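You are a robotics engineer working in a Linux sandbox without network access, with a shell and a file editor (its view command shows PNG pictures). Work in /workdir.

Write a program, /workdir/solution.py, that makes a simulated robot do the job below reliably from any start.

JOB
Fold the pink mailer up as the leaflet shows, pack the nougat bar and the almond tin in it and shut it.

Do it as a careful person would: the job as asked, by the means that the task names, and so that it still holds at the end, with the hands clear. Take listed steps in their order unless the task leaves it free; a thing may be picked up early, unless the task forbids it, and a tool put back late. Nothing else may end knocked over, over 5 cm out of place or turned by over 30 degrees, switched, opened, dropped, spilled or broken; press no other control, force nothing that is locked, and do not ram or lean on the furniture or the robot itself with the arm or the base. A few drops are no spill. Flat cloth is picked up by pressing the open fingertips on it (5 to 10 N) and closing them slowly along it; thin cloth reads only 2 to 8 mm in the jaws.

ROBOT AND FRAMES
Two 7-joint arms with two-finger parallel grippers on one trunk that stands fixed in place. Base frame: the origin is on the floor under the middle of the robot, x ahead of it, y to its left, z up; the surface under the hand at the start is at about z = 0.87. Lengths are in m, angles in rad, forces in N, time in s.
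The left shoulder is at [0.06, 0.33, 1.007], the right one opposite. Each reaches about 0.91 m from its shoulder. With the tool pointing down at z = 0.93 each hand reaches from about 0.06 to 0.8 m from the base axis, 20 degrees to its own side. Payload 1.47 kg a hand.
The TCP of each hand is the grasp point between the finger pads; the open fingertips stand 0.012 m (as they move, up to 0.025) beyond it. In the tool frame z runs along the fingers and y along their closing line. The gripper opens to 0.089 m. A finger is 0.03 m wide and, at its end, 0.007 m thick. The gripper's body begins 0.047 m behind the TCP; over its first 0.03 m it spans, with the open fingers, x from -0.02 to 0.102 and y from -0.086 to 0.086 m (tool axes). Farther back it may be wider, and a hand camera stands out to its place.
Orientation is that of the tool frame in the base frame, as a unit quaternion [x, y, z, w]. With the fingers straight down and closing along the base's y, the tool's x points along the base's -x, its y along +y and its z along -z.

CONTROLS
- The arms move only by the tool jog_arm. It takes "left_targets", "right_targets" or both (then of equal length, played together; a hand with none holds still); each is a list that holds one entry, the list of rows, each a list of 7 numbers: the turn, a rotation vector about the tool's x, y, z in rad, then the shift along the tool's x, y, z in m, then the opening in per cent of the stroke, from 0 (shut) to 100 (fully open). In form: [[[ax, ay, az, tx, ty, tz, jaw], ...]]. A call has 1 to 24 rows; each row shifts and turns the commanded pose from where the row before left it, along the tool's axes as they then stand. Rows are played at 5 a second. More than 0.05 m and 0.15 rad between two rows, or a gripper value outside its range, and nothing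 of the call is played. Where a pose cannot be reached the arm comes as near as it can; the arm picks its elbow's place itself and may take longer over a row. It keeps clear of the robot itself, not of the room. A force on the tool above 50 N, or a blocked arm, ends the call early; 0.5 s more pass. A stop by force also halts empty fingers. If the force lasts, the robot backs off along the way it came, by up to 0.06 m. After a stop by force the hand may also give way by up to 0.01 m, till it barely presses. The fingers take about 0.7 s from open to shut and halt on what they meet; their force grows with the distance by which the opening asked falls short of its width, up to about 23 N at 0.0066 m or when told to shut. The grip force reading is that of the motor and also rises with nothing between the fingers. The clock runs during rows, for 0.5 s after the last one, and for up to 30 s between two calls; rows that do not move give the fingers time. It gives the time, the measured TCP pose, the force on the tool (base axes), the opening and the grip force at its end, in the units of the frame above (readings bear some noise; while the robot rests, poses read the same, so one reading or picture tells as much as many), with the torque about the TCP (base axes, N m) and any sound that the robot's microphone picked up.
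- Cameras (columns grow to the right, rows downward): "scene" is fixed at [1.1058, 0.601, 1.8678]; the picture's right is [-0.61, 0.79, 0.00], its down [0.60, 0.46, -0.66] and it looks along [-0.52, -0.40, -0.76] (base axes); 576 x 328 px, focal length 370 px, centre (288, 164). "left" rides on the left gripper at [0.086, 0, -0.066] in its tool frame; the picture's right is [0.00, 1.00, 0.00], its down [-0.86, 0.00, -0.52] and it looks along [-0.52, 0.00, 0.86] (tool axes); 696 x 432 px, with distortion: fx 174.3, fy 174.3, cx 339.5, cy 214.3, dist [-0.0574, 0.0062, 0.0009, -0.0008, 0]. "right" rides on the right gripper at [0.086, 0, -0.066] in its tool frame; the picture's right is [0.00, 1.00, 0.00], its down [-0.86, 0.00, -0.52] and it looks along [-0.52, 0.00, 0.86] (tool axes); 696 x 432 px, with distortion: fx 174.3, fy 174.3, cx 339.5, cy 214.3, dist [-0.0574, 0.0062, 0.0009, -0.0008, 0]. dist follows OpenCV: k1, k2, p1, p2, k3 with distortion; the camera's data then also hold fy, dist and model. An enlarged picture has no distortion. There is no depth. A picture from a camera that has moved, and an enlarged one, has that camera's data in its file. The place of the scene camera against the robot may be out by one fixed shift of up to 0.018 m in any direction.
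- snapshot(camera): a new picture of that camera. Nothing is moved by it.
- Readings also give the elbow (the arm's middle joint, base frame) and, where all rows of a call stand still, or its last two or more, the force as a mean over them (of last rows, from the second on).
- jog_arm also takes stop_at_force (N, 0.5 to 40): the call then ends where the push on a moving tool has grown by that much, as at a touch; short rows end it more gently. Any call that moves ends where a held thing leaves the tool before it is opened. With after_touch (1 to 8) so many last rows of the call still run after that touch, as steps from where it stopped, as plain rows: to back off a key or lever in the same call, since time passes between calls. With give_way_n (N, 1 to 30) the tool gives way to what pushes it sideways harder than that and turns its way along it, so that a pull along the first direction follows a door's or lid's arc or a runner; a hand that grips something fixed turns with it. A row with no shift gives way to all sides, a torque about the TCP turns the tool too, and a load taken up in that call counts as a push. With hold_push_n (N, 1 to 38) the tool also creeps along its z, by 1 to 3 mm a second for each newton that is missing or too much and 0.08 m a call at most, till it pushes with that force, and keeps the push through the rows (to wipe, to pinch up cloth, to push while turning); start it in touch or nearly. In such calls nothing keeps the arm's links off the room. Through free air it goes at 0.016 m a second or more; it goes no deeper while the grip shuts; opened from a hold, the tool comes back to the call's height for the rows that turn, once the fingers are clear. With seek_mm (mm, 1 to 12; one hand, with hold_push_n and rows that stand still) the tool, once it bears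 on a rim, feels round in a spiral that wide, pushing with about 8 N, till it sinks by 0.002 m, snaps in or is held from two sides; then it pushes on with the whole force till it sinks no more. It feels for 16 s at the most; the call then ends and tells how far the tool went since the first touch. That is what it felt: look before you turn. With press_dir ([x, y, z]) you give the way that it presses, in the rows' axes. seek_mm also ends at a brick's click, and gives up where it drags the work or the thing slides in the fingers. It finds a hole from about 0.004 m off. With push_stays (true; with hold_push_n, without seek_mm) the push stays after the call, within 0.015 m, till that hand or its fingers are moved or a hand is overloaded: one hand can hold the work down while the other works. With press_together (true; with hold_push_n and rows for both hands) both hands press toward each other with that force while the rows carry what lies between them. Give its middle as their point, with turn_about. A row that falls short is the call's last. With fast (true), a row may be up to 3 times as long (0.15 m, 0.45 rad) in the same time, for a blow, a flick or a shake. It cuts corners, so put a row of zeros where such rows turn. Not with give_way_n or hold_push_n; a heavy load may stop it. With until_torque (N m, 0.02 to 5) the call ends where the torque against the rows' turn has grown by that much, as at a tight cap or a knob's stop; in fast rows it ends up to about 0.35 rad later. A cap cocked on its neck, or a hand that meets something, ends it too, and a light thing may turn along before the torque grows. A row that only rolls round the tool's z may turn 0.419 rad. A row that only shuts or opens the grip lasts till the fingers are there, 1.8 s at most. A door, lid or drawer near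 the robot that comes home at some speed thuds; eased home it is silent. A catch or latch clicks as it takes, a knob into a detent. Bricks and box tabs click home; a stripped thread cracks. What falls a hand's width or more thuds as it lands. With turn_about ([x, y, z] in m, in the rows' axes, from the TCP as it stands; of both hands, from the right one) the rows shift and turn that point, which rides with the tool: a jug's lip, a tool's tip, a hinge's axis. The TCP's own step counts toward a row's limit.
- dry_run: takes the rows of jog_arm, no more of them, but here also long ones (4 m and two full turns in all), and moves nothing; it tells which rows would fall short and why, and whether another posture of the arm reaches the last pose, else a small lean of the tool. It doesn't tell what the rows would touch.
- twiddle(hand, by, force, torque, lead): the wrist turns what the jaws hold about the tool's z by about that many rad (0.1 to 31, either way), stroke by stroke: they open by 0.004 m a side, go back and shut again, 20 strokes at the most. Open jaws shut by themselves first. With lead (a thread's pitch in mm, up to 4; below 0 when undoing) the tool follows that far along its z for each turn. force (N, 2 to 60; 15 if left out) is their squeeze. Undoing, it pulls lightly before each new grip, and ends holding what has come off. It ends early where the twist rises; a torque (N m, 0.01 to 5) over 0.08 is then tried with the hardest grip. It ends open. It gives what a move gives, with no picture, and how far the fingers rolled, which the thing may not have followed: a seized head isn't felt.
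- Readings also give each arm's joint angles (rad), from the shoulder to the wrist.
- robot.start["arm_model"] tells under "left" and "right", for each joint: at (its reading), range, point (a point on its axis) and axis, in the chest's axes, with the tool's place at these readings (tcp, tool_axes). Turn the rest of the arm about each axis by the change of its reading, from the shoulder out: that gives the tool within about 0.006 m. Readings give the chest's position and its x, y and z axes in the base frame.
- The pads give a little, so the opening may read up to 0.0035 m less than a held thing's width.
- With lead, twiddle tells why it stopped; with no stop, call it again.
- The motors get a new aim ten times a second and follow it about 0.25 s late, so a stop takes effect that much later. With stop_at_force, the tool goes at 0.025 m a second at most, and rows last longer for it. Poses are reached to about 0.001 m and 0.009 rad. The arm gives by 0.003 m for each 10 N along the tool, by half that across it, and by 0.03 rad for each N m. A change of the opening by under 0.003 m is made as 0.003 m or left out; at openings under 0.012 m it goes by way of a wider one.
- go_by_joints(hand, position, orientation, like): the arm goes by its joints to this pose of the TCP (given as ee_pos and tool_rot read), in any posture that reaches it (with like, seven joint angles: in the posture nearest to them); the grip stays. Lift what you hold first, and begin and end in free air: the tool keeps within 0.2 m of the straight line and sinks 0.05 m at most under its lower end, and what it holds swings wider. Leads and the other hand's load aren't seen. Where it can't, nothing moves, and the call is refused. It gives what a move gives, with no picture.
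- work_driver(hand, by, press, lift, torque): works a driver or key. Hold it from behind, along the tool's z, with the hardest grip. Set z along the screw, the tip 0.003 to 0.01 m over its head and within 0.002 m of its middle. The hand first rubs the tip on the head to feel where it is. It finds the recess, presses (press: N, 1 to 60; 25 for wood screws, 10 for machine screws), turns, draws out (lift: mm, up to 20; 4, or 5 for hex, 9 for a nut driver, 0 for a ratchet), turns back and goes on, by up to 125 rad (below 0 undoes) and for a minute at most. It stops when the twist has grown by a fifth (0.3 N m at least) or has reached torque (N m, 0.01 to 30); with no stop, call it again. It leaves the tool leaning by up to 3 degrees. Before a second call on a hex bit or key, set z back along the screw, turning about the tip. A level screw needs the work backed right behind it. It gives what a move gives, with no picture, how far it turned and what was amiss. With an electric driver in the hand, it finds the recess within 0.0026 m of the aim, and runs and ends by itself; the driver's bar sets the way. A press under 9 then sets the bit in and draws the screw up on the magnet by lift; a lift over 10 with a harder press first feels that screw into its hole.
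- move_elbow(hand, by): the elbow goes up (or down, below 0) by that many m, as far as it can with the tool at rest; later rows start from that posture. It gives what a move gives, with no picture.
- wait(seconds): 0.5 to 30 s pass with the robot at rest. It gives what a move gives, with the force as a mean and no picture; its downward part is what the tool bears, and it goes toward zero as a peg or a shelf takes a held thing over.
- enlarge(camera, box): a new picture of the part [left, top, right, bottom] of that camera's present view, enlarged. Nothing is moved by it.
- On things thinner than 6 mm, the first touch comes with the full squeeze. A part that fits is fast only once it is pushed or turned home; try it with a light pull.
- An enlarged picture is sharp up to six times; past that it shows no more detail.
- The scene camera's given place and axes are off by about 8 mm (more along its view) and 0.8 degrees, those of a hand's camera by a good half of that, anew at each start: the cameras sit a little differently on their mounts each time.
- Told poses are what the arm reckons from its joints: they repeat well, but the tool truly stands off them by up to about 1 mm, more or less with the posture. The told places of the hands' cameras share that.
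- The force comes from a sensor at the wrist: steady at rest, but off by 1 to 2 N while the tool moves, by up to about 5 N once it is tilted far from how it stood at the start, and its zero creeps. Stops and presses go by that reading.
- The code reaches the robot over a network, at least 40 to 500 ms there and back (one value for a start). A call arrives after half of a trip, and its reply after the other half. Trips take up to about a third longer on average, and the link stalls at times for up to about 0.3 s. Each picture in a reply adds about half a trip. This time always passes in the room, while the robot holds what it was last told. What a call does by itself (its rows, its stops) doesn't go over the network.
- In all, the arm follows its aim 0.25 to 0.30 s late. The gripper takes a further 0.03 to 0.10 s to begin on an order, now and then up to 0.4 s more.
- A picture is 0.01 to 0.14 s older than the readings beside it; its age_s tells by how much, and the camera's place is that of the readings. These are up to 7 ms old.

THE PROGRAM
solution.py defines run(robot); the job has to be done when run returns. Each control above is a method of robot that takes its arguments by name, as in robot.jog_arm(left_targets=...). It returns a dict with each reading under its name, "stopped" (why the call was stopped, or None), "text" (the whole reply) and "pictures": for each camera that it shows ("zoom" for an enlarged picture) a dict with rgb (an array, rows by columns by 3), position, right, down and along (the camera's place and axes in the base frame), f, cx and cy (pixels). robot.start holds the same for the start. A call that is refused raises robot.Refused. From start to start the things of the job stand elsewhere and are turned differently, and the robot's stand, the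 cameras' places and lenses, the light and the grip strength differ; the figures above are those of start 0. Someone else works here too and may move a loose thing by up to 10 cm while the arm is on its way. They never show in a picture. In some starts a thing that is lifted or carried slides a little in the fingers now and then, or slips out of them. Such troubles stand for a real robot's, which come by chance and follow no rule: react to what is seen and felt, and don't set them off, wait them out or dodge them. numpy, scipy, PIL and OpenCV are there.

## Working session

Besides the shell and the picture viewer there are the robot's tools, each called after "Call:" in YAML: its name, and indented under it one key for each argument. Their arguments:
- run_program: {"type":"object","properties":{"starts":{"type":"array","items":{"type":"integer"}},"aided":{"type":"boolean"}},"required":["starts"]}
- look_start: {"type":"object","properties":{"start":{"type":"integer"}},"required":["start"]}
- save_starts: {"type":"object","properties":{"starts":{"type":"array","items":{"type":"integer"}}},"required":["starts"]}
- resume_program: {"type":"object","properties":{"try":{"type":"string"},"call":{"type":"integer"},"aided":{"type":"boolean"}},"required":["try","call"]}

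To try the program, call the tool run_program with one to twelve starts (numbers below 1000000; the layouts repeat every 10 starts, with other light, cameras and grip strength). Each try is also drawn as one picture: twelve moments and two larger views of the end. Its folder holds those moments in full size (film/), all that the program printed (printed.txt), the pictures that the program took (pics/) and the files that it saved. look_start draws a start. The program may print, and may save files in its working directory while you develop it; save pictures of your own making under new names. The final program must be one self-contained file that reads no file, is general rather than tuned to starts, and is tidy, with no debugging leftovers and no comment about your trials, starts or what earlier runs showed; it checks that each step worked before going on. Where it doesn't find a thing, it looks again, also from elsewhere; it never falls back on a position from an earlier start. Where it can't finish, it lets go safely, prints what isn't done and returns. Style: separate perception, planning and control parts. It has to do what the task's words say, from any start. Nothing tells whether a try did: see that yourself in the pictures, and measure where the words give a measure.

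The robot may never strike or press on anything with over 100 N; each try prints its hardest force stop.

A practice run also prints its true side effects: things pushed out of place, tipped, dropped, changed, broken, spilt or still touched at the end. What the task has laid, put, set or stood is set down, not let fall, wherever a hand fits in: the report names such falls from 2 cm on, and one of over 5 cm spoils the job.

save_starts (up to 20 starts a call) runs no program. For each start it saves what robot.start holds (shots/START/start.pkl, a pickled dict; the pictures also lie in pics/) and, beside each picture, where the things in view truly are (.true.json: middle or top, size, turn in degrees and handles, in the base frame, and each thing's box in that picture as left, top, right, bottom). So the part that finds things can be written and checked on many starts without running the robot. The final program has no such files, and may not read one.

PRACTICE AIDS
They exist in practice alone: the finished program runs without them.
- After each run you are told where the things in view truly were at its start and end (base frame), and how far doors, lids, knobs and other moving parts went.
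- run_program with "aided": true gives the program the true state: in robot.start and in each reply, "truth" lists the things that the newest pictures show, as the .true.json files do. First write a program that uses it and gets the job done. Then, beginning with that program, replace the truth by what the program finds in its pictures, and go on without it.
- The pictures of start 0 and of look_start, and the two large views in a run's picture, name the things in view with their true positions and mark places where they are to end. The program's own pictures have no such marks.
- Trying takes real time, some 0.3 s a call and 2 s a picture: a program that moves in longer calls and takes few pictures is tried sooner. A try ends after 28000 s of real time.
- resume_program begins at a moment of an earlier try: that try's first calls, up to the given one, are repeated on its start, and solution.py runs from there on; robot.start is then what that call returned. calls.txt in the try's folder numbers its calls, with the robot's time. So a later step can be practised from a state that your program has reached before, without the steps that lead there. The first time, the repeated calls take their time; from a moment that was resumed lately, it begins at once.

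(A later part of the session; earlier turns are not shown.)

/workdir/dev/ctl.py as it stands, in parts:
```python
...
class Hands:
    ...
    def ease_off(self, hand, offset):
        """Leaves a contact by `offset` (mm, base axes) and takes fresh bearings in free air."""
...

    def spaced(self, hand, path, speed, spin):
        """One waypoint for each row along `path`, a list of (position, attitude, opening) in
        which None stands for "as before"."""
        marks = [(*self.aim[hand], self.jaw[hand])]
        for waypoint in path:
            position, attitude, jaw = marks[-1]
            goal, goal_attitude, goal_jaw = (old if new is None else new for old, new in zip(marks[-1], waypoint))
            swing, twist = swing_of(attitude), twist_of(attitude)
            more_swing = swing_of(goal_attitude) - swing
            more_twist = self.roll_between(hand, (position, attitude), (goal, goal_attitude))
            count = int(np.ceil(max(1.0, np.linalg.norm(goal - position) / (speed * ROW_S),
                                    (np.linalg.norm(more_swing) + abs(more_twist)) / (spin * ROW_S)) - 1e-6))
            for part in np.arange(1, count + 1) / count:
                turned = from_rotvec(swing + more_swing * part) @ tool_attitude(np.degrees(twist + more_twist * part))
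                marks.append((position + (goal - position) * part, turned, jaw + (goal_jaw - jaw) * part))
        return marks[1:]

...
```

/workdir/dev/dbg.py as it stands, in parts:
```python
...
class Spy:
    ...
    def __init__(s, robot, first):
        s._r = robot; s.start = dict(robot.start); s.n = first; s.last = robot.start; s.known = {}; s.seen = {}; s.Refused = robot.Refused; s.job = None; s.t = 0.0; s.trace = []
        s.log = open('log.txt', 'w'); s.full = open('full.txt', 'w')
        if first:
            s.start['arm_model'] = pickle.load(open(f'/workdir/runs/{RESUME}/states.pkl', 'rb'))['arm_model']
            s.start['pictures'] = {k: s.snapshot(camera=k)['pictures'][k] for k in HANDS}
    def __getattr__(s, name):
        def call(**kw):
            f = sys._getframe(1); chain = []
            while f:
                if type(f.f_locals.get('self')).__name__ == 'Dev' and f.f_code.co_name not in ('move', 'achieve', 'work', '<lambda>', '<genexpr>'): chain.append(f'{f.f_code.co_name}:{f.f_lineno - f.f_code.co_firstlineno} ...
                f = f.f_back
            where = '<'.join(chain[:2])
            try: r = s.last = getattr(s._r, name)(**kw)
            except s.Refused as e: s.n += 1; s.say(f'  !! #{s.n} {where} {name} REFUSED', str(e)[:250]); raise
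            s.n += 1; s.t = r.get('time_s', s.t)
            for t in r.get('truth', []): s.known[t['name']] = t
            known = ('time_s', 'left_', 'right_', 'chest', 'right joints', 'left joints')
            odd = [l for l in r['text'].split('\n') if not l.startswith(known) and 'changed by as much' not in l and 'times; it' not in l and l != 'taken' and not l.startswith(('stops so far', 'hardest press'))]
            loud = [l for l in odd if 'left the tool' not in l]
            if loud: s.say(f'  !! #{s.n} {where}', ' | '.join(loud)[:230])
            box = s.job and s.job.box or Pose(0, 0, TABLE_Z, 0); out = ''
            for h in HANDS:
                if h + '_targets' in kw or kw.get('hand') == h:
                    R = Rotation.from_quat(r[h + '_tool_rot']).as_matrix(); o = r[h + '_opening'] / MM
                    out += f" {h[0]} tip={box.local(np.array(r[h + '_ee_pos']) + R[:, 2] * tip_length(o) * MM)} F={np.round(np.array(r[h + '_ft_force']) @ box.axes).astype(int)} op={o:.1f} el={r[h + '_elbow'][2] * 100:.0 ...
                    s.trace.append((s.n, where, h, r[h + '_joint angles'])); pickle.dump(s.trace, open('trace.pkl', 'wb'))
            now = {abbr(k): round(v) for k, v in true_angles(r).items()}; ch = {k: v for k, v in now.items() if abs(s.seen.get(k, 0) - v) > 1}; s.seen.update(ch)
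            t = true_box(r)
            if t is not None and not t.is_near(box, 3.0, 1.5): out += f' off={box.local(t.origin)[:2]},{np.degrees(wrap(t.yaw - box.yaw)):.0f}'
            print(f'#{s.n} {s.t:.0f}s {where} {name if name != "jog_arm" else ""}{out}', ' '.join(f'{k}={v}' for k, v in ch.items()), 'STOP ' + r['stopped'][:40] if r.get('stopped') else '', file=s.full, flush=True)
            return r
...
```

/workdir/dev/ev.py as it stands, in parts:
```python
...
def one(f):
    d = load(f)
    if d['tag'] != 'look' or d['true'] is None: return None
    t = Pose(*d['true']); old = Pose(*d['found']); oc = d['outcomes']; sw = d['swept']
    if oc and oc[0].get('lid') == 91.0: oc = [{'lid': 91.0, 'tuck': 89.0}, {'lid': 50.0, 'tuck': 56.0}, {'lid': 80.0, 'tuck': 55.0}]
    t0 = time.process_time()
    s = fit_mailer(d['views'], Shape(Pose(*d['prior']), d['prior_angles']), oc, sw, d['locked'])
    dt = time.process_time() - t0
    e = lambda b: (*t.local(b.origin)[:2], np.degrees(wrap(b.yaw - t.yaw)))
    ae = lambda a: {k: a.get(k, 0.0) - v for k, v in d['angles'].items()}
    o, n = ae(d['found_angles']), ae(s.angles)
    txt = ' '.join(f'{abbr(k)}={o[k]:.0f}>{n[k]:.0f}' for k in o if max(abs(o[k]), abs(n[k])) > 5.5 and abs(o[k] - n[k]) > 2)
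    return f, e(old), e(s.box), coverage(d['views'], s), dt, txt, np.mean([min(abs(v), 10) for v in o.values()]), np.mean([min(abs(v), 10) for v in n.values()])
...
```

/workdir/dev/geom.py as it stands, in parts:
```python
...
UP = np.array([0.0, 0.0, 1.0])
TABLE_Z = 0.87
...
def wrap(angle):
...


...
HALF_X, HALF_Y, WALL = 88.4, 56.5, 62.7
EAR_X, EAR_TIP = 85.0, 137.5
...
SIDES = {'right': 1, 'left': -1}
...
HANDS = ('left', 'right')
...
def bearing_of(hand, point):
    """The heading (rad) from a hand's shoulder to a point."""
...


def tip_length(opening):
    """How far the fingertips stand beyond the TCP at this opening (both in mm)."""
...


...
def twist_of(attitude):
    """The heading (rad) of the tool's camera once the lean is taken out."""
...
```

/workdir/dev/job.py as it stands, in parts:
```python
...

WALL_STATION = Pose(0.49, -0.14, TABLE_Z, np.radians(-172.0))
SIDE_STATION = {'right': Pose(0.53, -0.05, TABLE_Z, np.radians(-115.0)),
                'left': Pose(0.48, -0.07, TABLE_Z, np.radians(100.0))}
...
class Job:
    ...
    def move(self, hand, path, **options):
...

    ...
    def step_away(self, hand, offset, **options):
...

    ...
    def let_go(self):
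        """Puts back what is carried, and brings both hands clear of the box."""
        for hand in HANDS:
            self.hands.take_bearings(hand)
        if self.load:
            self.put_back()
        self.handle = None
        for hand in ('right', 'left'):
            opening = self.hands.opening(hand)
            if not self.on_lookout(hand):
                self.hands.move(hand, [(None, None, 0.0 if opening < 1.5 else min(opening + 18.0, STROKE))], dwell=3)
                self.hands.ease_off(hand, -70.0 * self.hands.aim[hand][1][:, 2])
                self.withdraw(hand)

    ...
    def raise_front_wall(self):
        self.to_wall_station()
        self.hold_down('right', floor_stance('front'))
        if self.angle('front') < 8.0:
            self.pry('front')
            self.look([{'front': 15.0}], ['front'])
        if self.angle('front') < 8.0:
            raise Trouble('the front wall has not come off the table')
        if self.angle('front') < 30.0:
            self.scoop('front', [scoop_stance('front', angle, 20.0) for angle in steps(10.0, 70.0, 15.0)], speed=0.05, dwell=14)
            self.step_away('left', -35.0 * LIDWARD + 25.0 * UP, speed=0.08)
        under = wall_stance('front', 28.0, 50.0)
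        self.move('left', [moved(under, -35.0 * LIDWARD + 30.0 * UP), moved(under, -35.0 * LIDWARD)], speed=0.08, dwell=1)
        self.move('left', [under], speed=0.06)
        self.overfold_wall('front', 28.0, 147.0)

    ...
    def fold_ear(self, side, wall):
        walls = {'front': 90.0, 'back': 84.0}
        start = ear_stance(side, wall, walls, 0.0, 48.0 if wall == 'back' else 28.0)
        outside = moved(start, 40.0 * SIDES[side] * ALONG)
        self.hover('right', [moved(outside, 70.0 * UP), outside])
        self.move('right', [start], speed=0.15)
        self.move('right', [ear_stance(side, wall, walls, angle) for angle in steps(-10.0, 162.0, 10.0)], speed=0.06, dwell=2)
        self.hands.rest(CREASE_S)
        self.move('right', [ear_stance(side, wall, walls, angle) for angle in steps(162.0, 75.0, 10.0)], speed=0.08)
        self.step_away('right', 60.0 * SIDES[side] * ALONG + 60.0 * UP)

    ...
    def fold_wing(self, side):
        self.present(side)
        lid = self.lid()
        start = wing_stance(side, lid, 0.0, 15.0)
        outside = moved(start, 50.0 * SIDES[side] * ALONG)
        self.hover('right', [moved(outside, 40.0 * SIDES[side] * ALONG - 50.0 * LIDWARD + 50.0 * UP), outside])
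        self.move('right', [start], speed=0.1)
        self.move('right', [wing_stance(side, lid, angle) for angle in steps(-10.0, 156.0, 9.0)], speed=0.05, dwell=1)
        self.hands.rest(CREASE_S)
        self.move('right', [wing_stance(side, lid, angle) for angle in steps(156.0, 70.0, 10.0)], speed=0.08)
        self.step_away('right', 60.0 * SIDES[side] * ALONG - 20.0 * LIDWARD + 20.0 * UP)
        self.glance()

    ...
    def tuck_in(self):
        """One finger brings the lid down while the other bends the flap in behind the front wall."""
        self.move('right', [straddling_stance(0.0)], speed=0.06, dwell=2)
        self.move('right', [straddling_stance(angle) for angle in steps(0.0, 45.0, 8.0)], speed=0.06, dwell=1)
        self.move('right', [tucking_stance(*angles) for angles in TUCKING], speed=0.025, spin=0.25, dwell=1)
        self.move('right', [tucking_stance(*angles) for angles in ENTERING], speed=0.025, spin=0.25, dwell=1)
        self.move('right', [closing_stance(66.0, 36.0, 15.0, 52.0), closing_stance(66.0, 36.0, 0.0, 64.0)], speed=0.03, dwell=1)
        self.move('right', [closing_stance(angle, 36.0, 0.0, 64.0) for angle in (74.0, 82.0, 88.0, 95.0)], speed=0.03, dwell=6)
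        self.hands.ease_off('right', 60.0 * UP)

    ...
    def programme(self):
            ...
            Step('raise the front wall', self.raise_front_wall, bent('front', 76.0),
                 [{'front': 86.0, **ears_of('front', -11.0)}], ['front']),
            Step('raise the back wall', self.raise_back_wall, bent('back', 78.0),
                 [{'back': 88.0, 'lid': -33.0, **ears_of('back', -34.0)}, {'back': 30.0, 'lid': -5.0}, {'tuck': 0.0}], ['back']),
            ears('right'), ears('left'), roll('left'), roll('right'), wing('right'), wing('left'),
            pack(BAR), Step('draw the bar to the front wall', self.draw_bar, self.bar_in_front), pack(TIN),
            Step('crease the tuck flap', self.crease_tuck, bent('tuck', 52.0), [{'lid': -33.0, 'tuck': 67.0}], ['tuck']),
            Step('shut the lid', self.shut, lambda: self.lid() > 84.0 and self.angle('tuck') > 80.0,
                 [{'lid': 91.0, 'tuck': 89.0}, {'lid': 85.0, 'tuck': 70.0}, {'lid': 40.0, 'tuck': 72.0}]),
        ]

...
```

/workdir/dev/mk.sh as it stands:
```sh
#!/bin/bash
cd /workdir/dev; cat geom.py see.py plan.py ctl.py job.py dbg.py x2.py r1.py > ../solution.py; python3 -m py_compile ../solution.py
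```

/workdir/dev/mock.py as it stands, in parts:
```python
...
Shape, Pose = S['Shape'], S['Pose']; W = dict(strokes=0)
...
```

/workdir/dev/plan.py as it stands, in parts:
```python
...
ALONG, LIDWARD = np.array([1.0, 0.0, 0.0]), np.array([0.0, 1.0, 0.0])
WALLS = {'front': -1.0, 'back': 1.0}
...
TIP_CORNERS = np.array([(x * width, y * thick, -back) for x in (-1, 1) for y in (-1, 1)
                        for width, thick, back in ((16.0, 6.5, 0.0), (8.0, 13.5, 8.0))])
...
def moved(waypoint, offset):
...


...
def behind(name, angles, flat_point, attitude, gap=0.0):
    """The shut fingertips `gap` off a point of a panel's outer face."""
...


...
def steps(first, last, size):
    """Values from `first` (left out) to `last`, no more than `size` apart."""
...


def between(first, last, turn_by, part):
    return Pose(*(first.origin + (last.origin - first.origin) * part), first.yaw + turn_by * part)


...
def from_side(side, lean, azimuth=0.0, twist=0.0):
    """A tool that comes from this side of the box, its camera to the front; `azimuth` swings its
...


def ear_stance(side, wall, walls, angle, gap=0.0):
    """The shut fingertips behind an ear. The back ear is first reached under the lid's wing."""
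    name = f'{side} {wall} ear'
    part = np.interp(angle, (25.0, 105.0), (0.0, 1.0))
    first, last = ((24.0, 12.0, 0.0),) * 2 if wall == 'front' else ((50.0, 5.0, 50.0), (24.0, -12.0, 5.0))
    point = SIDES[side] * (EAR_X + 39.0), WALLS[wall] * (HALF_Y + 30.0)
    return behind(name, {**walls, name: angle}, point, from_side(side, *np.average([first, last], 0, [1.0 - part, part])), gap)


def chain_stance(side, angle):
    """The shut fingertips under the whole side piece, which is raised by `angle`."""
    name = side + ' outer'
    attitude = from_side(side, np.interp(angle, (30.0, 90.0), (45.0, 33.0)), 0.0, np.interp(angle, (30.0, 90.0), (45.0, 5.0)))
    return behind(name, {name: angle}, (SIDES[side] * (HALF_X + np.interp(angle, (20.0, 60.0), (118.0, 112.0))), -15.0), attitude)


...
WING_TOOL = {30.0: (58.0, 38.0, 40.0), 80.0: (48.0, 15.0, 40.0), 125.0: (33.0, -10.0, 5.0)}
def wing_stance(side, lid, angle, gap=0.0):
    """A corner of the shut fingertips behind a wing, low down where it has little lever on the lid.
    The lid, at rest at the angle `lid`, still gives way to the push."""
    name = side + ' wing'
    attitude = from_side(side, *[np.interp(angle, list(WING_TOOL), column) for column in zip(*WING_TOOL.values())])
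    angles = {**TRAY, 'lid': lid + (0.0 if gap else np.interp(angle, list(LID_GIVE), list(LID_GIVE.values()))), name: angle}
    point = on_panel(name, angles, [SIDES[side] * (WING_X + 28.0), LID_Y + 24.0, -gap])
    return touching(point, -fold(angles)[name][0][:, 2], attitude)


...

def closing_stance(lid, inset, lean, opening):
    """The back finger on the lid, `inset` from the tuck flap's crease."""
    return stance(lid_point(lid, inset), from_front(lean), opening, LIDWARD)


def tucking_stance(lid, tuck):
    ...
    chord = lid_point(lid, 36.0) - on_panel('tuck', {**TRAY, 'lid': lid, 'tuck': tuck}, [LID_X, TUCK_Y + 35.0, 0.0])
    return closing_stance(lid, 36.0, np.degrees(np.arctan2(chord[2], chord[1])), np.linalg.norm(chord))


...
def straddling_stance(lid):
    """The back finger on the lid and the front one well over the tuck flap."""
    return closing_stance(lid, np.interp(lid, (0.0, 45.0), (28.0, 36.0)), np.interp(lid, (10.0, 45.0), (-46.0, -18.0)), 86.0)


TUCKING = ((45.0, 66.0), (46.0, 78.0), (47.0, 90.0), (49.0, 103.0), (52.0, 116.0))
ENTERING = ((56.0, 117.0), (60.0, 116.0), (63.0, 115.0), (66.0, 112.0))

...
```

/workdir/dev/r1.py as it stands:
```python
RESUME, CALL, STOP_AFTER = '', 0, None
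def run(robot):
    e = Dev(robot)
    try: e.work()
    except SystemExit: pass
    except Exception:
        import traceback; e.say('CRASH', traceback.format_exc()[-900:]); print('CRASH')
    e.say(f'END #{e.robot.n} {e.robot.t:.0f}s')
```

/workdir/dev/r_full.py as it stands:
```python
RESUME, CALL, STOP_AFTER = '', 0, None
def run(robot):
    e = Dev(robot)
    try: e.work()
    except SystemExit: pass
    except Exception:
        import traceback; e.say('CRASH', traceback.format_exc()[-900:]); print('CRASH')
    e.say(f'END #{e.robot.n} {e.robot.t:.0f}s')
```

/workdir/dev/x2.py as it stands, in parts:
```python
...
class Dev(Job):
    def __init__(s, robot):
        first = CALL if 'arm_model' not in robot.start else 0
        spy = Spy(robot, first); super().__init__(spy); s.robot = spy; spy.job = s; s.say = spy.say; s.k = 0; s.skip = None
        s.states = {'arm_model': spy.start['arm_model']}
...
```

View /tmp/a.png

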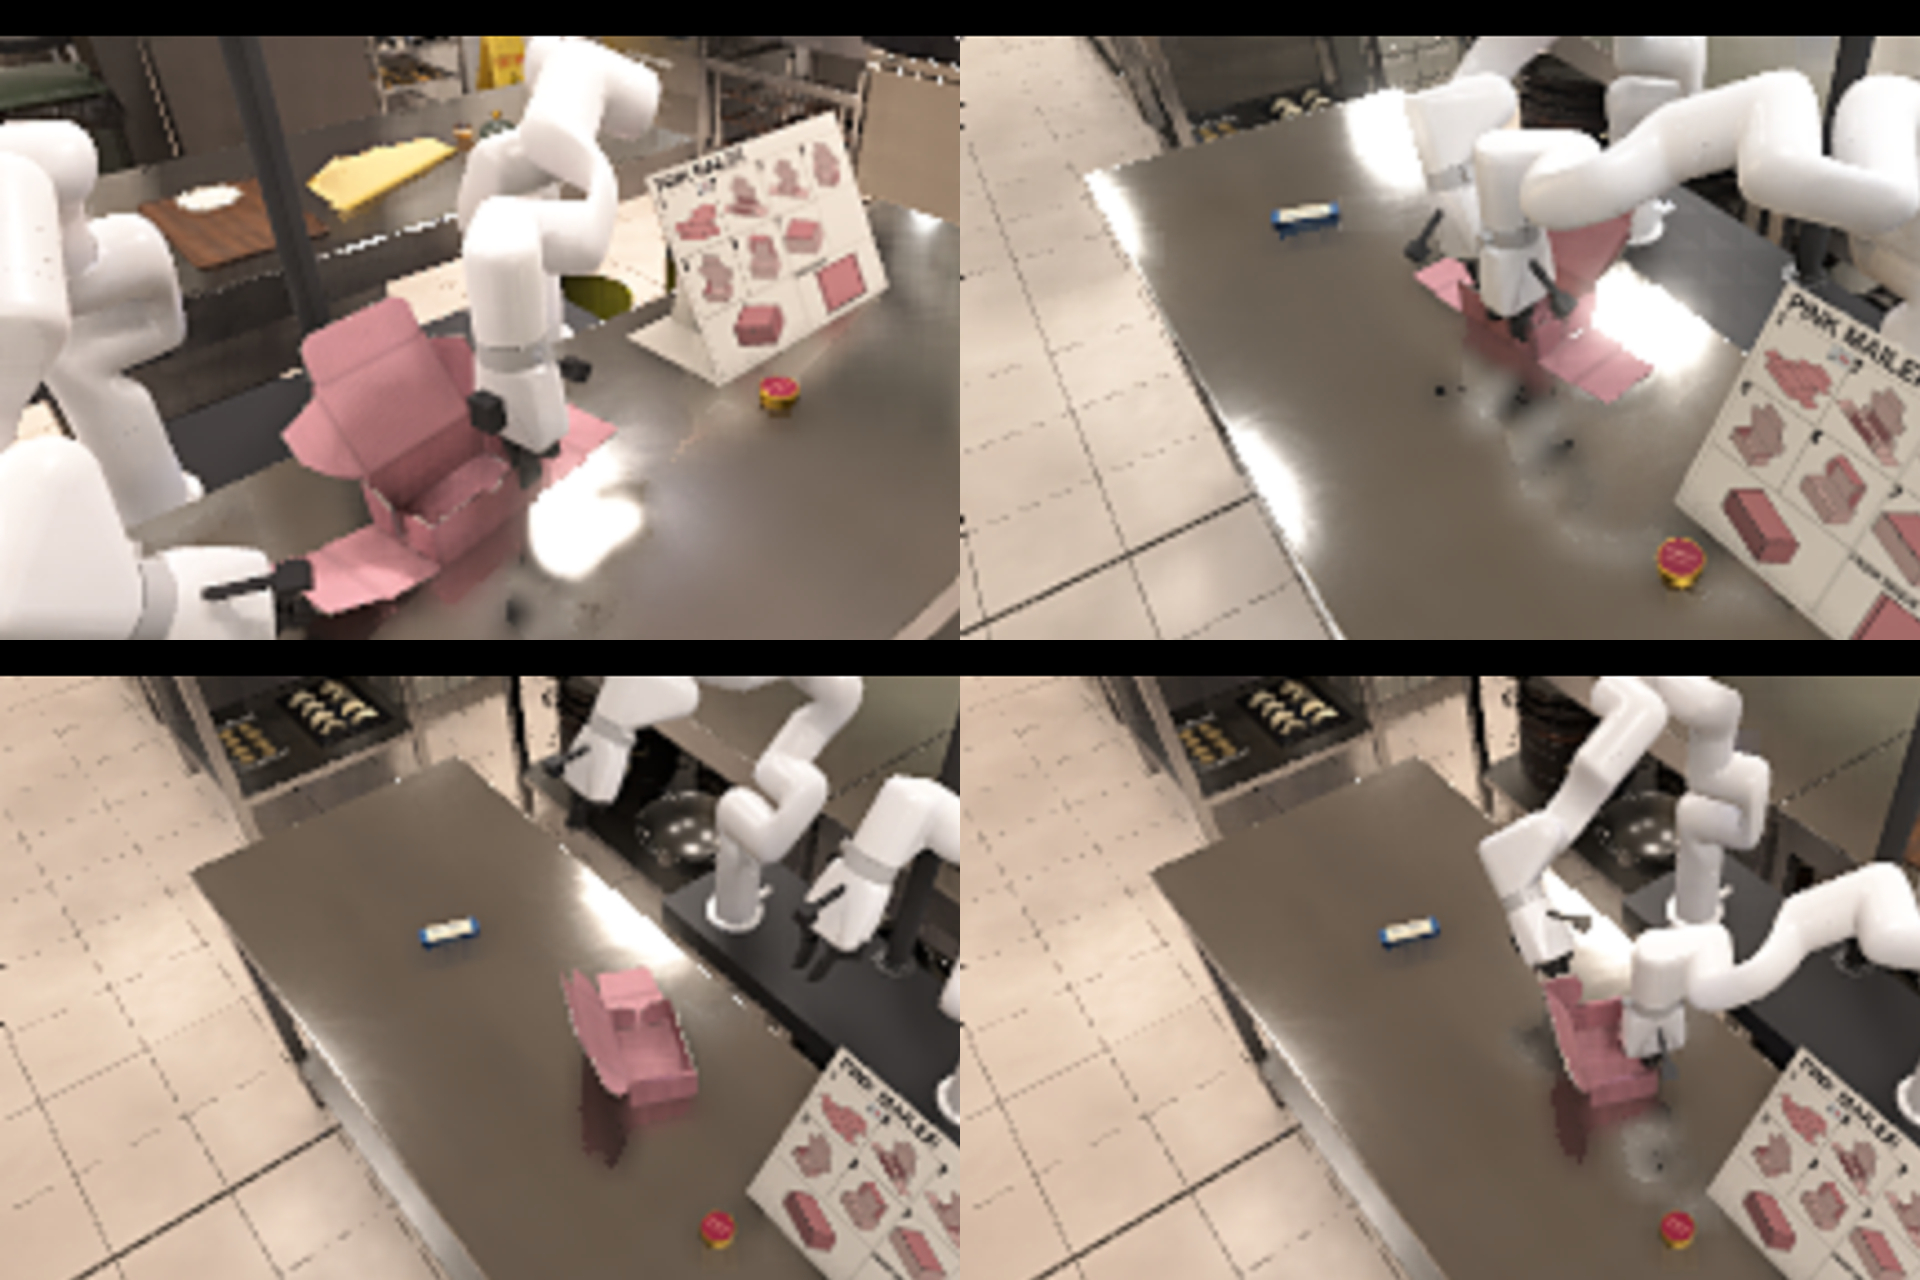

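```bash
cd /workdir/dev; python3 - <<'E'
def sub(f, a, b, n=1):
    s = open(f).read(); assert s.count(a) >= 1, (f, a); open(f, 'w').write(s.replace(a, b) if n == 0 else s.replace(a, b, n))
sub('plan.py', '''def between(first''', '''def look_up(table, key):
    """The row of a table at `key`, interpolated."""
    return [np.interp(key, list(table), column) for column in zip(*table.values())]


def between(first''')
s = open('plan.py').read()
a = s.index('def ear_stance'); b = s.index('def chain_stance')
s = s[:a] + '''EAR_TOOL = {'front': {0.0: (39.0, 30.0, 24.0, 12.0, 0.0)},
            'back': {35.0: (42.0, 17.0, 48.0, 15.0, 25.0), 105.0: (39.0, 25.0, 24.0, -12.0, 5.0)}}


def ear_stance(side, wall, angle, gap=0.0):
    """The shut fingertips behind an ear. The back ear is reached under the lid's wing, and pushed low
    down: a higher push tips the back wall, and the ear's corner digs into the side piece."""
    name = f'{side} {wall} ear'
    radius, height, *tool = look_up(EAR_TOOL[wall], angle)
    point = SIDES[side] * (EAR_X + radius - gap / 5.0), WALLS[wall] * (HALF_Y + height)
    return behind(name, {'front': 90.0, 'back': 84.0, name: angle}, point, from_side(side, *tool), gap)


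''' + s[b:]
open('plan.py', 'w').write(s)
sub('plan.py', "attitude = from_side(side, *[np.interp(angle, list(WING_TOOL), column) for column in zip(*WING_TOOL.values())])", "attitude = from_side(side, *look_up(WING_TOOL, angle))")
sub('plan.py', "ENTERING = ((56.0, 117.0), (60.0, 116.0), (63.0, 115.0), (66.0, 112.0))", "ENTERING = ((56.0, 117.0), (60.0, 116.0), (64.0, 115.0), (67.0, 113.0))\nRELEASING = ((71.0, 21.0, 43.0), (74.0, 10.0, 52.0), (77.0, 0.0, 64.0))")
sub('job.py', '''        self.move('right', [closing_stance(66.0, 36.0, 15.0, 52.0), closing_stance(66.0, 36.0, 0.0, 64.0)], speed=0.03, dwell=1)
        self.move('right', [closing_stance(angle, 36.0, 0.0, 64.0) for angle in (74.0, 82.0, 88.0, 95.0)], speed=0.03, dwell=6)
''', '''        self.move('right', [closing_stance(*entry) for entry in RELEASING], speed=0.025, spin=0.3, dwell=1)
        self.move('right', [closing_stance(angle, 0.0, 64.0) for angle in (82.0, 88.0, 95.0)], speed=0.03, dwell=6)
''')
sub('plan.py', 'def closing_stance(lid, inset, lean, opening):', 'def closing_stance(lid, lean, opening, inset=36.0):')
sub('plan.py', 'return closing_stance(lid, 36.0, np.degrees', 'return closing_stance(lid, np.degrees')
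sub('plan.py', "closing_stance(lid, np.interp(lid, (0.0, 45.0), (28.0, 36.0)), np.interp(lid, (10.0, 45.0), (-46.0, -18.0)), 86.0)", "closing_stance(lid, np.interp(lid, (10.0, 45.0), (-46.0, -18.0)), 86.0, np.interp(lid, (0.0, 45.0), (28.0, 36.0)))")
sub('job.py', "        walls = {'front': 90.0, 'back': 84.0}\n", "")
sub('job.py', "ear_stance(side, wall, walls, ", "ear_stance(side, wall, ", 0)
sub('job.py', '''        self.move('right', [wing_stance(side, lid, angle) for angle in steps(156.0, 70.0, 10.0)], speed=0.08)
        self.step_away('right', 60.0 * SIDES[side] * ALONG - 20.0 * LIDWARD + 20.0 * UP)
''', '''        self.hands.back_out('right', 80.0)
        self.step_away('right', 60.0 * SIDES[side] * ALONG - 20.0 * LIDWARD)
''')
sub('job.py', "self.hands.ease_off(hand, -70.0 * self.hands.aim[hand][1][:, 2])", "self.hands.back_out(hand, 70.0)")
sub('ctl.py', '''    def spaced(self''', '''    def back_out(self, hand, millimetres):
        """Draws the fingers back along their own length."""
        self.ease_off(hand, -millimetres * self.aim[hand][1][:, 2])

    def spaced(self''')
sub('job.py', "[{'lid': 91.0, 'tuck': 89.0}, {'lid': 85.0, 'tuck': 70.0}, {'lid': 40.0, 'tuck': 72.0}]", "[{'lid': 91.0, 'tuck': 89.0}, {'lid': 50.0, 'tuck': 56.0}, {'lid': 80.0, 'tuck': 55.0}]")
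sub('job.py', "WALL_STATION = Pose(0.49, -0.14, TABLE_Z, np.radians(-172.0))", "WALL_STATION = Pose(0.49, -0.15, TABLE_Z, np.radians(180.0))")
sub('job.py', "[moved(under, -35.0 * LIDWARD + 30.0 * UP), moved(under, -35.0 * LIDWARD)]", "[moved(under, -30.0 * LIDWARD + 30.0 * UP), moved(under, -30.0 * LIDWARD)]")
sub('dbg.py', """el={r[h + '_elbow'][2] * 100:.0f}\"""", """el={r[h + '_elbow'][2] * 100:.0f} q={','.join(f'{np.degrees(q):.0f}' for q in r[h + '_joint angles'])}\"""")
sub('dbg.py', "s.trace = []", "s.trace = [(first, 'start', h, robot.start[h + '_joint angles']) for h in HANDS]")
E
echo "RESUME, CALL, STOP_AFTER = '043_start17', 285, None" > r1.py; tail -n +2 r_full.py >> r1.py; ./mk.sh; cat mock.py | head -60; python3 - <<'E'
exec(open('lk.py').read())
for a,g in ((0,48),(0,0),(30,0),(60,0),(90,0),(162,0)):
    t,R,o=ear_stance('right','back',a,g); tip=t+R[:,2]*tip_length(0); c=tip+TIP_CORNERS@R.T
    print(a,g,tip,'low',c[:,2].min().round(1),'j7 margin', np.degrees(wrap(twist_of(SIDE_STATION['right'].axes@R)-bearing_of('right',SIDE_STATION['right'].point(t-250*R[:,2])))).round())
E
```

```text
"""kinematic stand-in for the robot: catches crashes and too long rows before a real run"""
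import pickle, sys, os, numpy as np
from scipy.spatial.transform import Rotation as R
os.makedirs('/tmp/mock', exist_ok=True); os.chdir('/tmp/mock')
S = {}; exec(open('/workdir/solution.py').read(), S)
FAIL = float(sys.argv[1]) if len(sys.argv) > 1 else 0; rng = np.random.default_rng(int(sys.argv[2]) if len(sys.argv) > 2 else 0)
def stack():
    f = sys._getframe(); out = {}
    while f: out.setdefault(f.f_code.co_name, f.f_locals); f = f.f_back
    return out
Shape, Pose = S['Shape'], S['Pose']; W = dict(strokes=0)
def fit(views, shape, outcomes, swept, locked):
    box = shape.box
    if 'to_wall_station' in stack():
        W['strokes'] += 1
        if W['strokes'] > 1: box = S['WALL_STATION']
    return Shape(box, {**shape.angles, **(outcomes[0] if outcomes and rng.random() > 8 * FAIL else {})})
def sight(item, views, near, reach):
    next(iter(views), None); st = stack()
    if 'in_tray' in st: return Pose(*near.point([0, -29 if item.length > 99 else 22, 0]), near.yaw)
    if 'bar_parked' in st: return S['BAR_PARKING']
    return near if reach < 200 else Pose(.64, .3 if item.hand == 'left' else -.3, .87, .3)
S.update(fit_mailer=fit, coverage=lambda *a: .9, search=lambda v, s, *a: Shape(Pose(.58, .05, .87, .4), s.angles), best_sighting=sight,
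         calibrate=lambda v, s: (s, {'left': np.ones(6), 'right': np.ones(6)}), agreement=lambda *a: (1, 1))
class Mock:
    class Refused(Exception): pass
    def __init__(s):
        s.start = pickle.load(open('/workdir/shots/0/start.pkl', 'rb')); s.r = dict(s.start); s.rows = 0; s.calls = 0
    def reply(s, **k): s.calls += 1; s.r['time_s'] = s.rows / 5 + s.calls * .8; return {**s.r, 'stopped': None, 'text': 'taken', **k}
    def jog_arm(s, **k):
        st = stack()
        for h in ('left', 'right'):
            if h + '_targets' not in k: continue
            rows = k[h + '_targets'][0]; assert 1 <= len(rows) <= 24
            p = np.array(s.r[h + '_ee_pos']); Q = R.from_quat(s.r[h + '_tool_rot'])
            for row in rows:
                assert np.linalg.norm(row[:3]) <= .15 and np.linalg.norm(row[3:6]) <= .05 and 0 <= row[6] <= 100, row
                p = p + Q.apply(row[3:6]); Q = Q * R.from_rotvec(row[:3])
            o = max(row[6] * .889, 9.4 if 'squeeze_roll' in st else 3)
            if abs(o - 32) < .1 or abs(o - 51) < .1: o += 3
            s.r[h + '_ee_pos'] = p; s.r[h + '_tool_rot'] = Q.as_quat(); s.r[h + '_opening'] = o / 1000
        s.rows += len(rows)
        if rng.random() < FAIL: return s.reply(stopped='force over 50 N')
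        return s.reply(text='heard: click' if 'lock_roll' in st and 'hold_push_n' in k else 'taken')
    def go_by_joints(s, hand, position, orientation, like): s.r.update({hand + '_ee_pos': position, hand + '_tool_rot': orientation, hand + '_joint angles': like}); return s.reply()
    def wait(s, **k): s.rows += k['seconds'] * 5; return s.reply()
    def snapshot(s, camera): return dict(text='taken', stopped=None, pictures=s.start['pictures'])
    def enlarge(s, camera, box): assert box[0] < box[2] and box[1] < box[3], box; return s.reply(pictures={'zoom': s.start['pictures'][camera]})
m = Mock(); S['run'](m); print(m.calls, m.rows / 5)
if os.path.exists('log.txt'): print(open('log.txt').read()[-700:])
0 48 [117.4 124.4  11.3] low -0.0 j7 margin 139.0
0 0 [127.   76.6  16.3] low 5.0 j7 margin 139.0
30 0 [129.3  51.   19. ] low 7.7 j7 margin 138.0
60 0 [118.8  31.   24. ] low 16.2 j7 margin 138.0
90 0 [95.3 19.5 28.7] low 25.1 j7 margin 135.0
162 0 [53.4 30.3 29.2] low 25.8 j7 margin 132.0
```

```bash
cd /workdir/dev; cat > ed.py <<'E'
def sub(f, a, b, n=1):
    s = open('/workdir/dev/' + f).read(); assert s.count(a) >= 1, (f, a); open('/workdir/dev/' + f, 'w').write(s.replace(a, b) if n == 0 else s.replace(a, b, n))
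def cut(f, a, b, new):
    s = open('/workdir/dev/' + f).read(); i = s.index(a); j = s.index(b, i); open('/workdir/dev/' + f, 'w').write(s[:i] + new + s[j:])
E
python3 - <<'E'
from ed import *
cut('plan.py', 'EAR_TOOL', 'def ear_stance', '''EAR_PUSH = {'front': {0.0: (90.0, 39.0, 30.0, 24.0, 12.0, 0.0)},
            'back': {35.0: (90.0, 42.0, 17.0, 48.0, 15.0, 25.0), 105.0: (84.0, 39.0, 24.0, 24.0, -12.0, 5.0)}}


''')
sub('plan.py', "radius, height, *tool = look_up(EAR_TOOL[wall], angle)", "upright, radius, height, *tool = look_up(EAR_PUSH[wall], angle)")
sub('plan.py', "{'front': 90.0, 'back': 84.0, name: angle}", "{wall: upright, name: angle}")
exec(open('lk.py').read())
for a,g in ((0,48),(0,0),(30,0),(60,0),(90,0),(162,0)):
    t,R,o=ear_stance('right','back',a,g); tip=t+R[:,2]*tip_length(0); c=tip+TIP_CORNERS@R.T
    print(a,g,tip,'low',c[:,2].min().round(1))
E
./mk.sh; python3 mock.py | tail -3
```

```text
0 48 [117.4 122.6  18.3] low 7.0
0 0 [127.   74.6  18.3] low 7.0
30 0 [129.1  48.9  18.3] low 7.0
60 0 [118.6  29.4  21.9] low 14.1
90 0 [95.3 18.8 27. ] low 23.5
162 0 [53.4 30.2 28.3] low 24.8
#346 L41 rlr moved=[0. 0.],0  cov=0.90 lid=91 tuck=89
END #346 790s
```

Call:
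resume_program:
  try: "043_start17"
  call: 285
  aided: true

```text
start 17: the program crashed; ended at 635 s after 0 calls; force stops 0; side effects: gift mailer front is still touched; picture: runs/045_start17/film.png
truly, at the start (base frame, m): pink mailer middle [0.576, 0.013, 0.871], turned -4.0 degrees; nougat bar middle [0.618, -0.272, 0.879], turned -21.0 degrees; pink mailer inside top [0.576, 0.017, 0.873], turned -4.0 degrees; almond tin middle [0.587, 0.368, 0.88], turned 84.0 degrees; mailer leaflet middle [0.412, 0.534, 1.003], turned 92.0 degrees; pink mailer left front ear middle [0.46, -0.066, 0.871], turned to 0.0 degrees (shut 90.0, open 0.0); pink mailer left inner wall middle [0.387, 0.026, 0.871], turned to -0.0 degrees (shut 90.0, open 0.0); pink mailer left wall top middle [0.422, 0.024, 0.871], turned to -0.0 degrees (shut 90.0, open 0.0); pink mailer left outer wall middle [0.456, 0.021, 0.871], turned to 0.0 degrees (shut 90.0, open 0.0); pink mailer front wall middle [0.57, -0.075, 0.871], turned to -0.0 degrees (shut 90.0, open 0.0); pink mailer left back ear middle [0.472, 0.107, 0.871], turned to 0.0 degrees (shut 90.0, open 0.0); pink mailer right front ear middle [0.68, -0.081, 0.871], turned to 0.0 degrees (shut 90.0, open 0.0); pink mailer back wall middle [0.582, 0.101, 0.871], turned to -0.0 degrees (shut 90.0, open 0.0)
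truly, at the end (base frame, m): pink mailer middle [0.485, -0.068, 0.872], turned 100.0 degrees; nougat bar middle [0.644, -0.541, 0.879], turned -20.0 degrees; pink mailer inside top [0.481, -0.069, 0.873], turned 100.0 degrees; almond tin middle [0.587, 0.368, 0.88], turned 84.0 degrees; pink mailer right front ear middle [0.5, 0.024, 0.901], turned to 83.3 degrees (shut 90.0, open 0.0); pink mailer front wall middle [0.54, -0.058, 0.903], turned to 90.4 degrees (shut 90.0, open 0.0); pink mailer right back ear middle [0.438, 0.008, 0.903], turned to 94.9 degrees (shut 90.0, open 0.0); pink mailer right outer wall middle [0.464, 0.05, 0.872], turned to -0.0 degrees (shut 90.0, open 0.0); pink mailer back wall middle [0.428, -0.078, 0.903], turned to 87.9 degrees (shut 90.0, open 0.0); pink mailer right wall top middle [0.458, 0.084, 0.872], turned to 1.2 degrees (shut 90.0, open 0.0); pink mailer left front ear middle [0.531, -0.146, 0.901], turned to 89.5 degrees (shut 90.0, open 0.0); pink mailer left inner wall middle [0.499, -0.148, 0.904], turned to 89.3 degrees (shut 90.0, open 0.0); pink mailer right lid wing middle [0.4, 0.001, 0.993], turned to 75.8 degrees (shut 90.0, open 0.0); pink mailer left wall top middle [0.5, -0.152, 0.935], turned to 90.1 degrees (shut 90.0, open 0.0); pink mailer left outer wall middle [0.5, -0.155, 0.903], turned to 89.6 degrees (shut 90.0, open 0.0); pink mailer right inner wall middle [0.451, 0.118, 0.873], turned to 1.3 degrees (shut 90.0, open 0.0)
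truly, parts that move: pink mailer left front ear turns from 90 (shut) to 0 (open) degrees: 0 at the start, -26.8 to 160.8 on the way, 89.5 at the end; pink mailer left inner wall turns from 90 (shut) to 0 (open) degrees: -0 at the start, -0 to 111 on the way, 89.3 at the end; pink mailer left wall top turns from 90 (shut) to 0 (open) degrees: -0 at the start, -0 to 91.8 on the way, 90.1 at the end; pink mailer left outer wall turns from 90 (shut) to 0 (open) degrees: 0 at the start, 0 to 90.5 on the way, 89.6 at the end; pink mailer front wall turns from 90 (shut) to 0 (open) degrees: -0 at the start, -0 to 146.1 on the way, 90.4 at the end; pink mailer left back ear turns from 90 (shut) to 0 (open) degrees: 0 at the start, -52.7 to 148.1 on the way, 89.5 at the end; pink mailer right front ear turns from 90 (shut) to 0 (open) degrees: 0 at the start, -26.8 to 142.9 on the way, 83.3 at the end; pink mailer back wall turns from 90 (shut) to 0 (open) degrees: -0 at the start, -0 to 153.2 on the way, 87.9 at the end
Traceback (most recent call last):
  File "solution.py", line 1976, in run
    e = Dev(robot)
  File "solution.py", line 1923, in __init__
    spy = Spy(robot, first); super().__init__(spy); s.robot = spy; spy.job = s; s.say = spy.say; s.k = 0; s.skip = None
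                             ~~~~~~~~~~~~~~~~^^^^^
  File "solution.py", line 1193, in __init__
    self.eyes = Eyes(robot, self.hands)
                ~~~~^^^^^^^^^^^^^^^^^^^
  File "solution.py", line 630, in __init__
    self.lenses = {hand: robot.start['pictures'][hand] for hand in HANDS}
                         ~~~~~~~~~~~~~~~~~~~~~~~^^^^^^
KeyError: 'left'
```

```bash
cd /workdir/dev; python3 - <<'E'
from ed import *
sub('x2.py', "first = CALL if 'arm_model' not in robot.start else 0", "first = CALL if 'left' not in robot.start.get('pictures', {}) or 'scene' not in robot.start['pictures'] else 0")
E
./mk.sh
```

```text
(no output)
```

Call:
resume_program:
  try: "043_start17"
  call: 285
  aided: true

```text
start 17: the program ran to its end; ended at 1029 s after 163 calls; force stops 0; side effects: none; picture: runs/046_start17/film.png
truly, at the start (base frame, m): pink mailer middle [0.576, 0.013, 0.871], turned -4.0 degrees; nougat bar middle [0.618, -0.272, 0.879], turned -21.0 degrees; pink mailer inside top [0.576, 0.017, 0.873], turned -4.0 degrees; almond tin middle [0.587, 0.368, 0.88], turned 84.0 degrees; mailer leaflet middle [0.412, 0.534, 1.003], turned 92.0 degrees; pink mailer left front ear middle [0.46, -0.066, 0.871], turned to 0.0 degrees (shut 90.0, open 0.0); pink mailer left inner wall middle [0.387, 0.026, 0.871], turned to -0.0 degrees (shut 90.0, open 0.0); pink mailer left wall top middle [0.422, 0.024, 0.871], turned to -0.0 degrees (shut 90.0, open 0.0); pink mailer left outer wall middle [0.456, 0.021, 0.871], turned to 0.0 degrees (shut 90.0, open 0.0); pink mailer front wall middle [0.57, -0.075, 0.871], turned to -0.0 degrees (shut 90.0, open 0.0); pink mailer left back ear middle [0.472, 0.107, 0.871], turned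 to 0.0 degrees (shut 90.0, open 0.0); pink mailer right front ear middle [0.68, -0.081, 0.871], turned to 0.0 degrees (shut 90.0, open 0.0); pink mailer back wall middle [0.582, 0.101, 0.871], turned to -0.0 degrees (shut 90.0, open 0.0)
truly, at the end (base frame, m): pink mailer middle [0.487, -0.073, 0.871], turned 99.0 degrees; nougat bar middle [0.514, -0.068, 0.882], turned -81.0 degrees; pink mailer inside top [0.483, -0.074, 0.873], turned 99.0 degrees; almond tin middle [0.465, -0.078, 0.883], turned 93.0 degrees; pink mailer right wall top middle [0.473, 0.011, 0.934], turned to 92.9 degrees (shut 90.0, open 0.0); pink mailer left wall top middle [0.5, -0.157, 0.935], turned to 90.0 degrees (shut 90.0, open 0.0); pink mailer right lid wing middle [0.473, 0.002, 0.909], turned to 90.1 degrees (shut 90.0, open 0.0); pink mailer right outer wall middle [0.472, 0.014, 0.903], turned to 89.6 degrees (shut 90.0, open 0.0); pink mailer right inner wall middle [0.473, 0.007, 0.903], turned to 86.5 degrees (shut 90.0, open 0.0); pink mailer right front ear middle [0.504, 0.016, 0.902], turned to 89.5 degrees (shut 90.0, open 0.0); pink mailer left outer wall middle [0.501, -0.161, 0.903], turned to 89.6 degrees (shut 90.0, open 0.0); pink mailer left lid wing middle [0.498, -0.149, 0.909], turned to 91.0 degrees (shut 90.0, open 0.0); pink mailer left inner wall middle [0.5, -0.154, 0.904], turned to 89.4 degrees (shut 90.0, open 0.0); pink mailer lid middle [0.486, -0.073, 0.932], turned to 91.4 degrees (shut 90.0, open 0.0); pink mailer back wall middle [0.431, -0.082, 0.903], turned to 91.0 degrees (shut 90.0, open 0.0); pink mailer tuck flap middle [0.54, -0.065, 0.902], turned to 88.2 degrees (shut 90.0, open 0.0)
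truly, parts that move: pink mailer left front ear turns from 90 (shut) to 0 (open) degrees: 0 at the start, 0 to 89.5 on the way, 89.5 at the end; pink mailer left inner wall turns from 90 (shut) to 0 (open) degrees: -0 at the start, -0 to 89.4 on the way, 89.4 at the end; pink mailer left wall top turns from 90 (shut) to 0 (open) degrees: -0 at the start, -0 to 90.1 on the way, 90 at the end; pink mailer left outer wall turns from 90 (shut) to 0 (open) degrees: 0 at the start, 0 to 89.6 on the way, 89.6 at the end; pink mailer front wall turns from 90 (shut) to 0 (open) degrees: -0 at the start, -0 to 91.2 on the way, 89.4 at the end; pink mailer left back ear turns from 90 (shut) to 0 (open) degrees: 0 at the start, 0 to 89.5 on the way, 89.5 at the end; pink mailer right front ear turns from 90 (shut) to 0 (open) degrees: 0 at the start, 0 to 90.2 on the way, 89.5 at the end; pink mailer back wall turns from 90 (shut) to 0 (open) degrees: -0 at the start, -0 to 91 on the way, 91 at the end
roll in and lock the right side wall: stopped in row 9 (left hand): the arm was blocked (forearm on something outside); the commanded pose is now the measured one
The mailer is folded, packed and shut.
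```

```bash
cd /workdir/runs; d=$(ls -d 04*_start17 | tail -1); echo $d; grep -v "hardest press of base, trunk or arm so far: [0-9]* N$" $d/log.txt | cut -c1-200; head -12 $d/full.txt | cut -c1-250; cd ../dev; python3 cl.py $d 1000 | head -8
```

```text
046_start17
== #287 0s roll in and lock the right side wall
  !! #288 carry:6<present:7 the left forearm leant on something, up to 50 N | stopped in row 9 (left hand): the arm was blocked (forearm on something outside); the commanded pose is now the measured o
  TROUBLE #288 stopped in row 9 (left hand): the arm was blocked (forearm on something outside); the commanded pose is now the measured one
#293 L1 lr moved=[ 3.1 -3.5],-0 err=[-0.1 -1.3],0.3 cov=0.89 RI=0/1 RO=0/-1 RT=0/1 RW=0/76
  NOT DONE #293 back=89 front=90 LBE=90 LFE=90 LI=90 LO=90 LT=90 lid=-36 RBE=96 RFE=85 tuck=23
#299 L2 r moved=[-0.9  0.4],0 err=[-0.   0.8],0.5 cov=0.87 RW=0/76
  !! #314 lock_roll:5<roll_side:13 heard: click, click
#327 L3 rr moved=[0.2 0.3],0 err=[-0.6  0.8],0.4 cov=0.86 lid=-40/-34 RI=90/86 RO=90/90 RT=90/93 RW=0/68
== #327 729s fold in the right wing
#328 L4 r moved=[ 0.2 -0.2],0 err=[-0.4  0.6],0.5 cov=0.82 lid=-40/-34 RW=0/68
#341 L5 rr moved=[0.1 0.2],-0 err=[-0.3  0.8],0.3 cov=0.93 RW=90/90
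== #341 767s fold in the left wing
#348 L6 lr moved=[-0.5 -3.2],-0 err=[-0.2 -1.6],0.2 cov=0.87 
#352 L7 r moved=[ 0.1 -3.1],-0 err=[-0.7 -2.2],0.2 cov=0.75 
#363 L8 rr moved=[-0.9  1.2],-0 err=[-1.8 -1.9],-0.3 cov=0.86 LW=91/91
== #363 825s pack the nougat bar
#368 L9 lr moved=[1.  0.6],0 err=[-0.7 -1.1],-0.2 cov=0.90 
#376 L10 l moved=[0.4 0.1],0 err=[-0.4 -0.9],-0.1 cov=0.89 
#385 L11 lr moved=[-0.7  2.5],-0 err=[-0.8 -1. ],0.1 cov=0.88 
   in tray nougat bar [-1.  -4.   2.7] [ 0.7 -4.1 12. ]
== #385 872s draw the bar to the front wall
   in tray nougat bar [-1.  -4.   2.7] [ 0.7 -4.1 12. ]
#394 L14 lr moved=[-0.1 -2.3],0 err=[-0.6 -1.3],0.1 cov=0.88 
   in tray nougat bar [ -1.  -27.    2.7] [  0.7 -27.1  12. ]
== #394 894s pack the almond tin
#403 L16 r moved=[-0.5 -0. ],-0 err=[-1.2 -1.3],-0.1 cov=0.81 
#411 L17 lr moved=[ 0.6 -0. ],0 err=[-0.5 -1.4],0.1 cov=0.89 
   in tray almond tin [-0.  21.   2.7] [-0.4 22.8 13. ]
== #411 924s crease the tuck flap
#413 L19 r moved=[-0.6  0.2],-0 err=[-1.3 -1.1],-0.1 cov=0.80 
#416 L20 r moved=[-2.3 -0.6],-0 err=[-1.9 -1. ],-0.1 cov=0.79 
#426 L21 r moved=[-1.4 -0.2],-0 err=[-2.2 -0.9],-0.2 cov=0.81 lid=-31/-33 tuck=66/66
== #426 967s shut the lid
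#448 L22 rlr moved=[ 0.2 -2.2],1 err=[-0.5 -1.1],-0.2 cov=0.93 lid=94/91 tuck=89/88
END #448 1028s
#286 0s  snapshot off=[484.6 -68. ],100 RFE=83 front=90 RBE=95 back=88 LFE=90 LI=89 RW=76 LT=90 LO=90 
#287 0s  snapshot off=[484.6 -68. ],100  
== #287 0s roll in and lock the right side wall
  !! #288 carry:6<present:7 the left forearm leant on something, up to 50 N | stopped in row 9 (left hand): the arm was blocked (forearm on something outside); the commanded pose is now the measured one
#288 639s carry:6<present:7  l tip=[ 12.2 -86.1  46.1] F=[-1 -1 -1] op=2.7 el=121 q=8,39,43,77,-28,74,117 off=[  2.3 -12.4],-35 RO=-2 STOP stopped in row 9 (left hand): the arm wa
  TROUBLE #288 stopped in row 9 (left hand): the arm was blocked (forearm on something outside); the commanded pose is now the measured one
#289 641s let_go:10  l tip=[ 52.5 -57.   45.7] F=[ 0 -1  0] op=20.7 el=121 q=8,39,43,77,-28,74,117 off=[ 3.3 -2.1],-0 lid=-34 
#290 643s let_go:11  l tip=[ 51.2 -55.  116.3] F=[ 0 -1  0] op=20.7 el=122 q=10,37,43,67,-25,84,115 off=[ 3.3 -2.1],-0  
#291 646s withdraw:1<let_go:12  l tip=[145.3 178.7 298. ] F=[0 0 0] op=20.7 el=125 q=1,-43,25,123,6,69,23 off=[ 3.2 -2.2],-0 tuck=19 
#292 646s look:6 enlarge off=[ 3.3 -2.3],-0 LBE=90 
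#293 646s look:6 enlarge off=[ 3.2 -2.2],-0  
#293 L1 lr moved=[ 3.1 -3.5],-0 err=[-0.1 -1.3],0.3 cov=0.89 RI=0/1 RO=0/-1 RT=0/1 RW=0/76
285 start [ -3.  31.  49.  93. -25.  67. 152.] el [ 244.  300. 1239.] {1: 127, 7: 118, 2: 80, 3: 86}
288 carry:6<present:7 [  8.  39.  43.  77. -28.  74. 117.] el [ 267.  266. 1211.] {1: 119, 7: 106, 2: 80, 3: 80}
289 let_go:10 [  8.  39.  43.  77. -28.  74. 117.] el [ 267.  266. 1211.] {1: 119, 7: 106, 2: 80, 3: 80}
290 let_go:11 [ 10.  37.  43.  67. -25.  84. 115.] el [ 257.  257. 1218.] {1: 133, 7: 119, 2: 111, 3: 103}
291 withdraw:1<let_go:12 [  1. -43.  25. 123.   6.  69.  23.] el [-105.  310. 1254.] {1: 236, 7: 229, 2: 166, 3: 173}
294 hover:2<take_handle:6 [ 26.  47.  39.  54. -27.  86. -58.] el [ 264.  194. 1176.] {1: 153, 7: 139, 2: 114, 3: 101}
295 take_handle:7<present:5 [ 22.  48.  41.  62. -30.  79. -56.] el [ 274.  206. 1173.] {1: 140, 7: 126, 2: 98, 3: 86}
296 take_handle:8<present:5 [ 22.  48.  41.  62. -30.  79. -56.] el [ 274.  206. 1173.] {1: 140, 7: 126, 2: 98, 3: 87}
```

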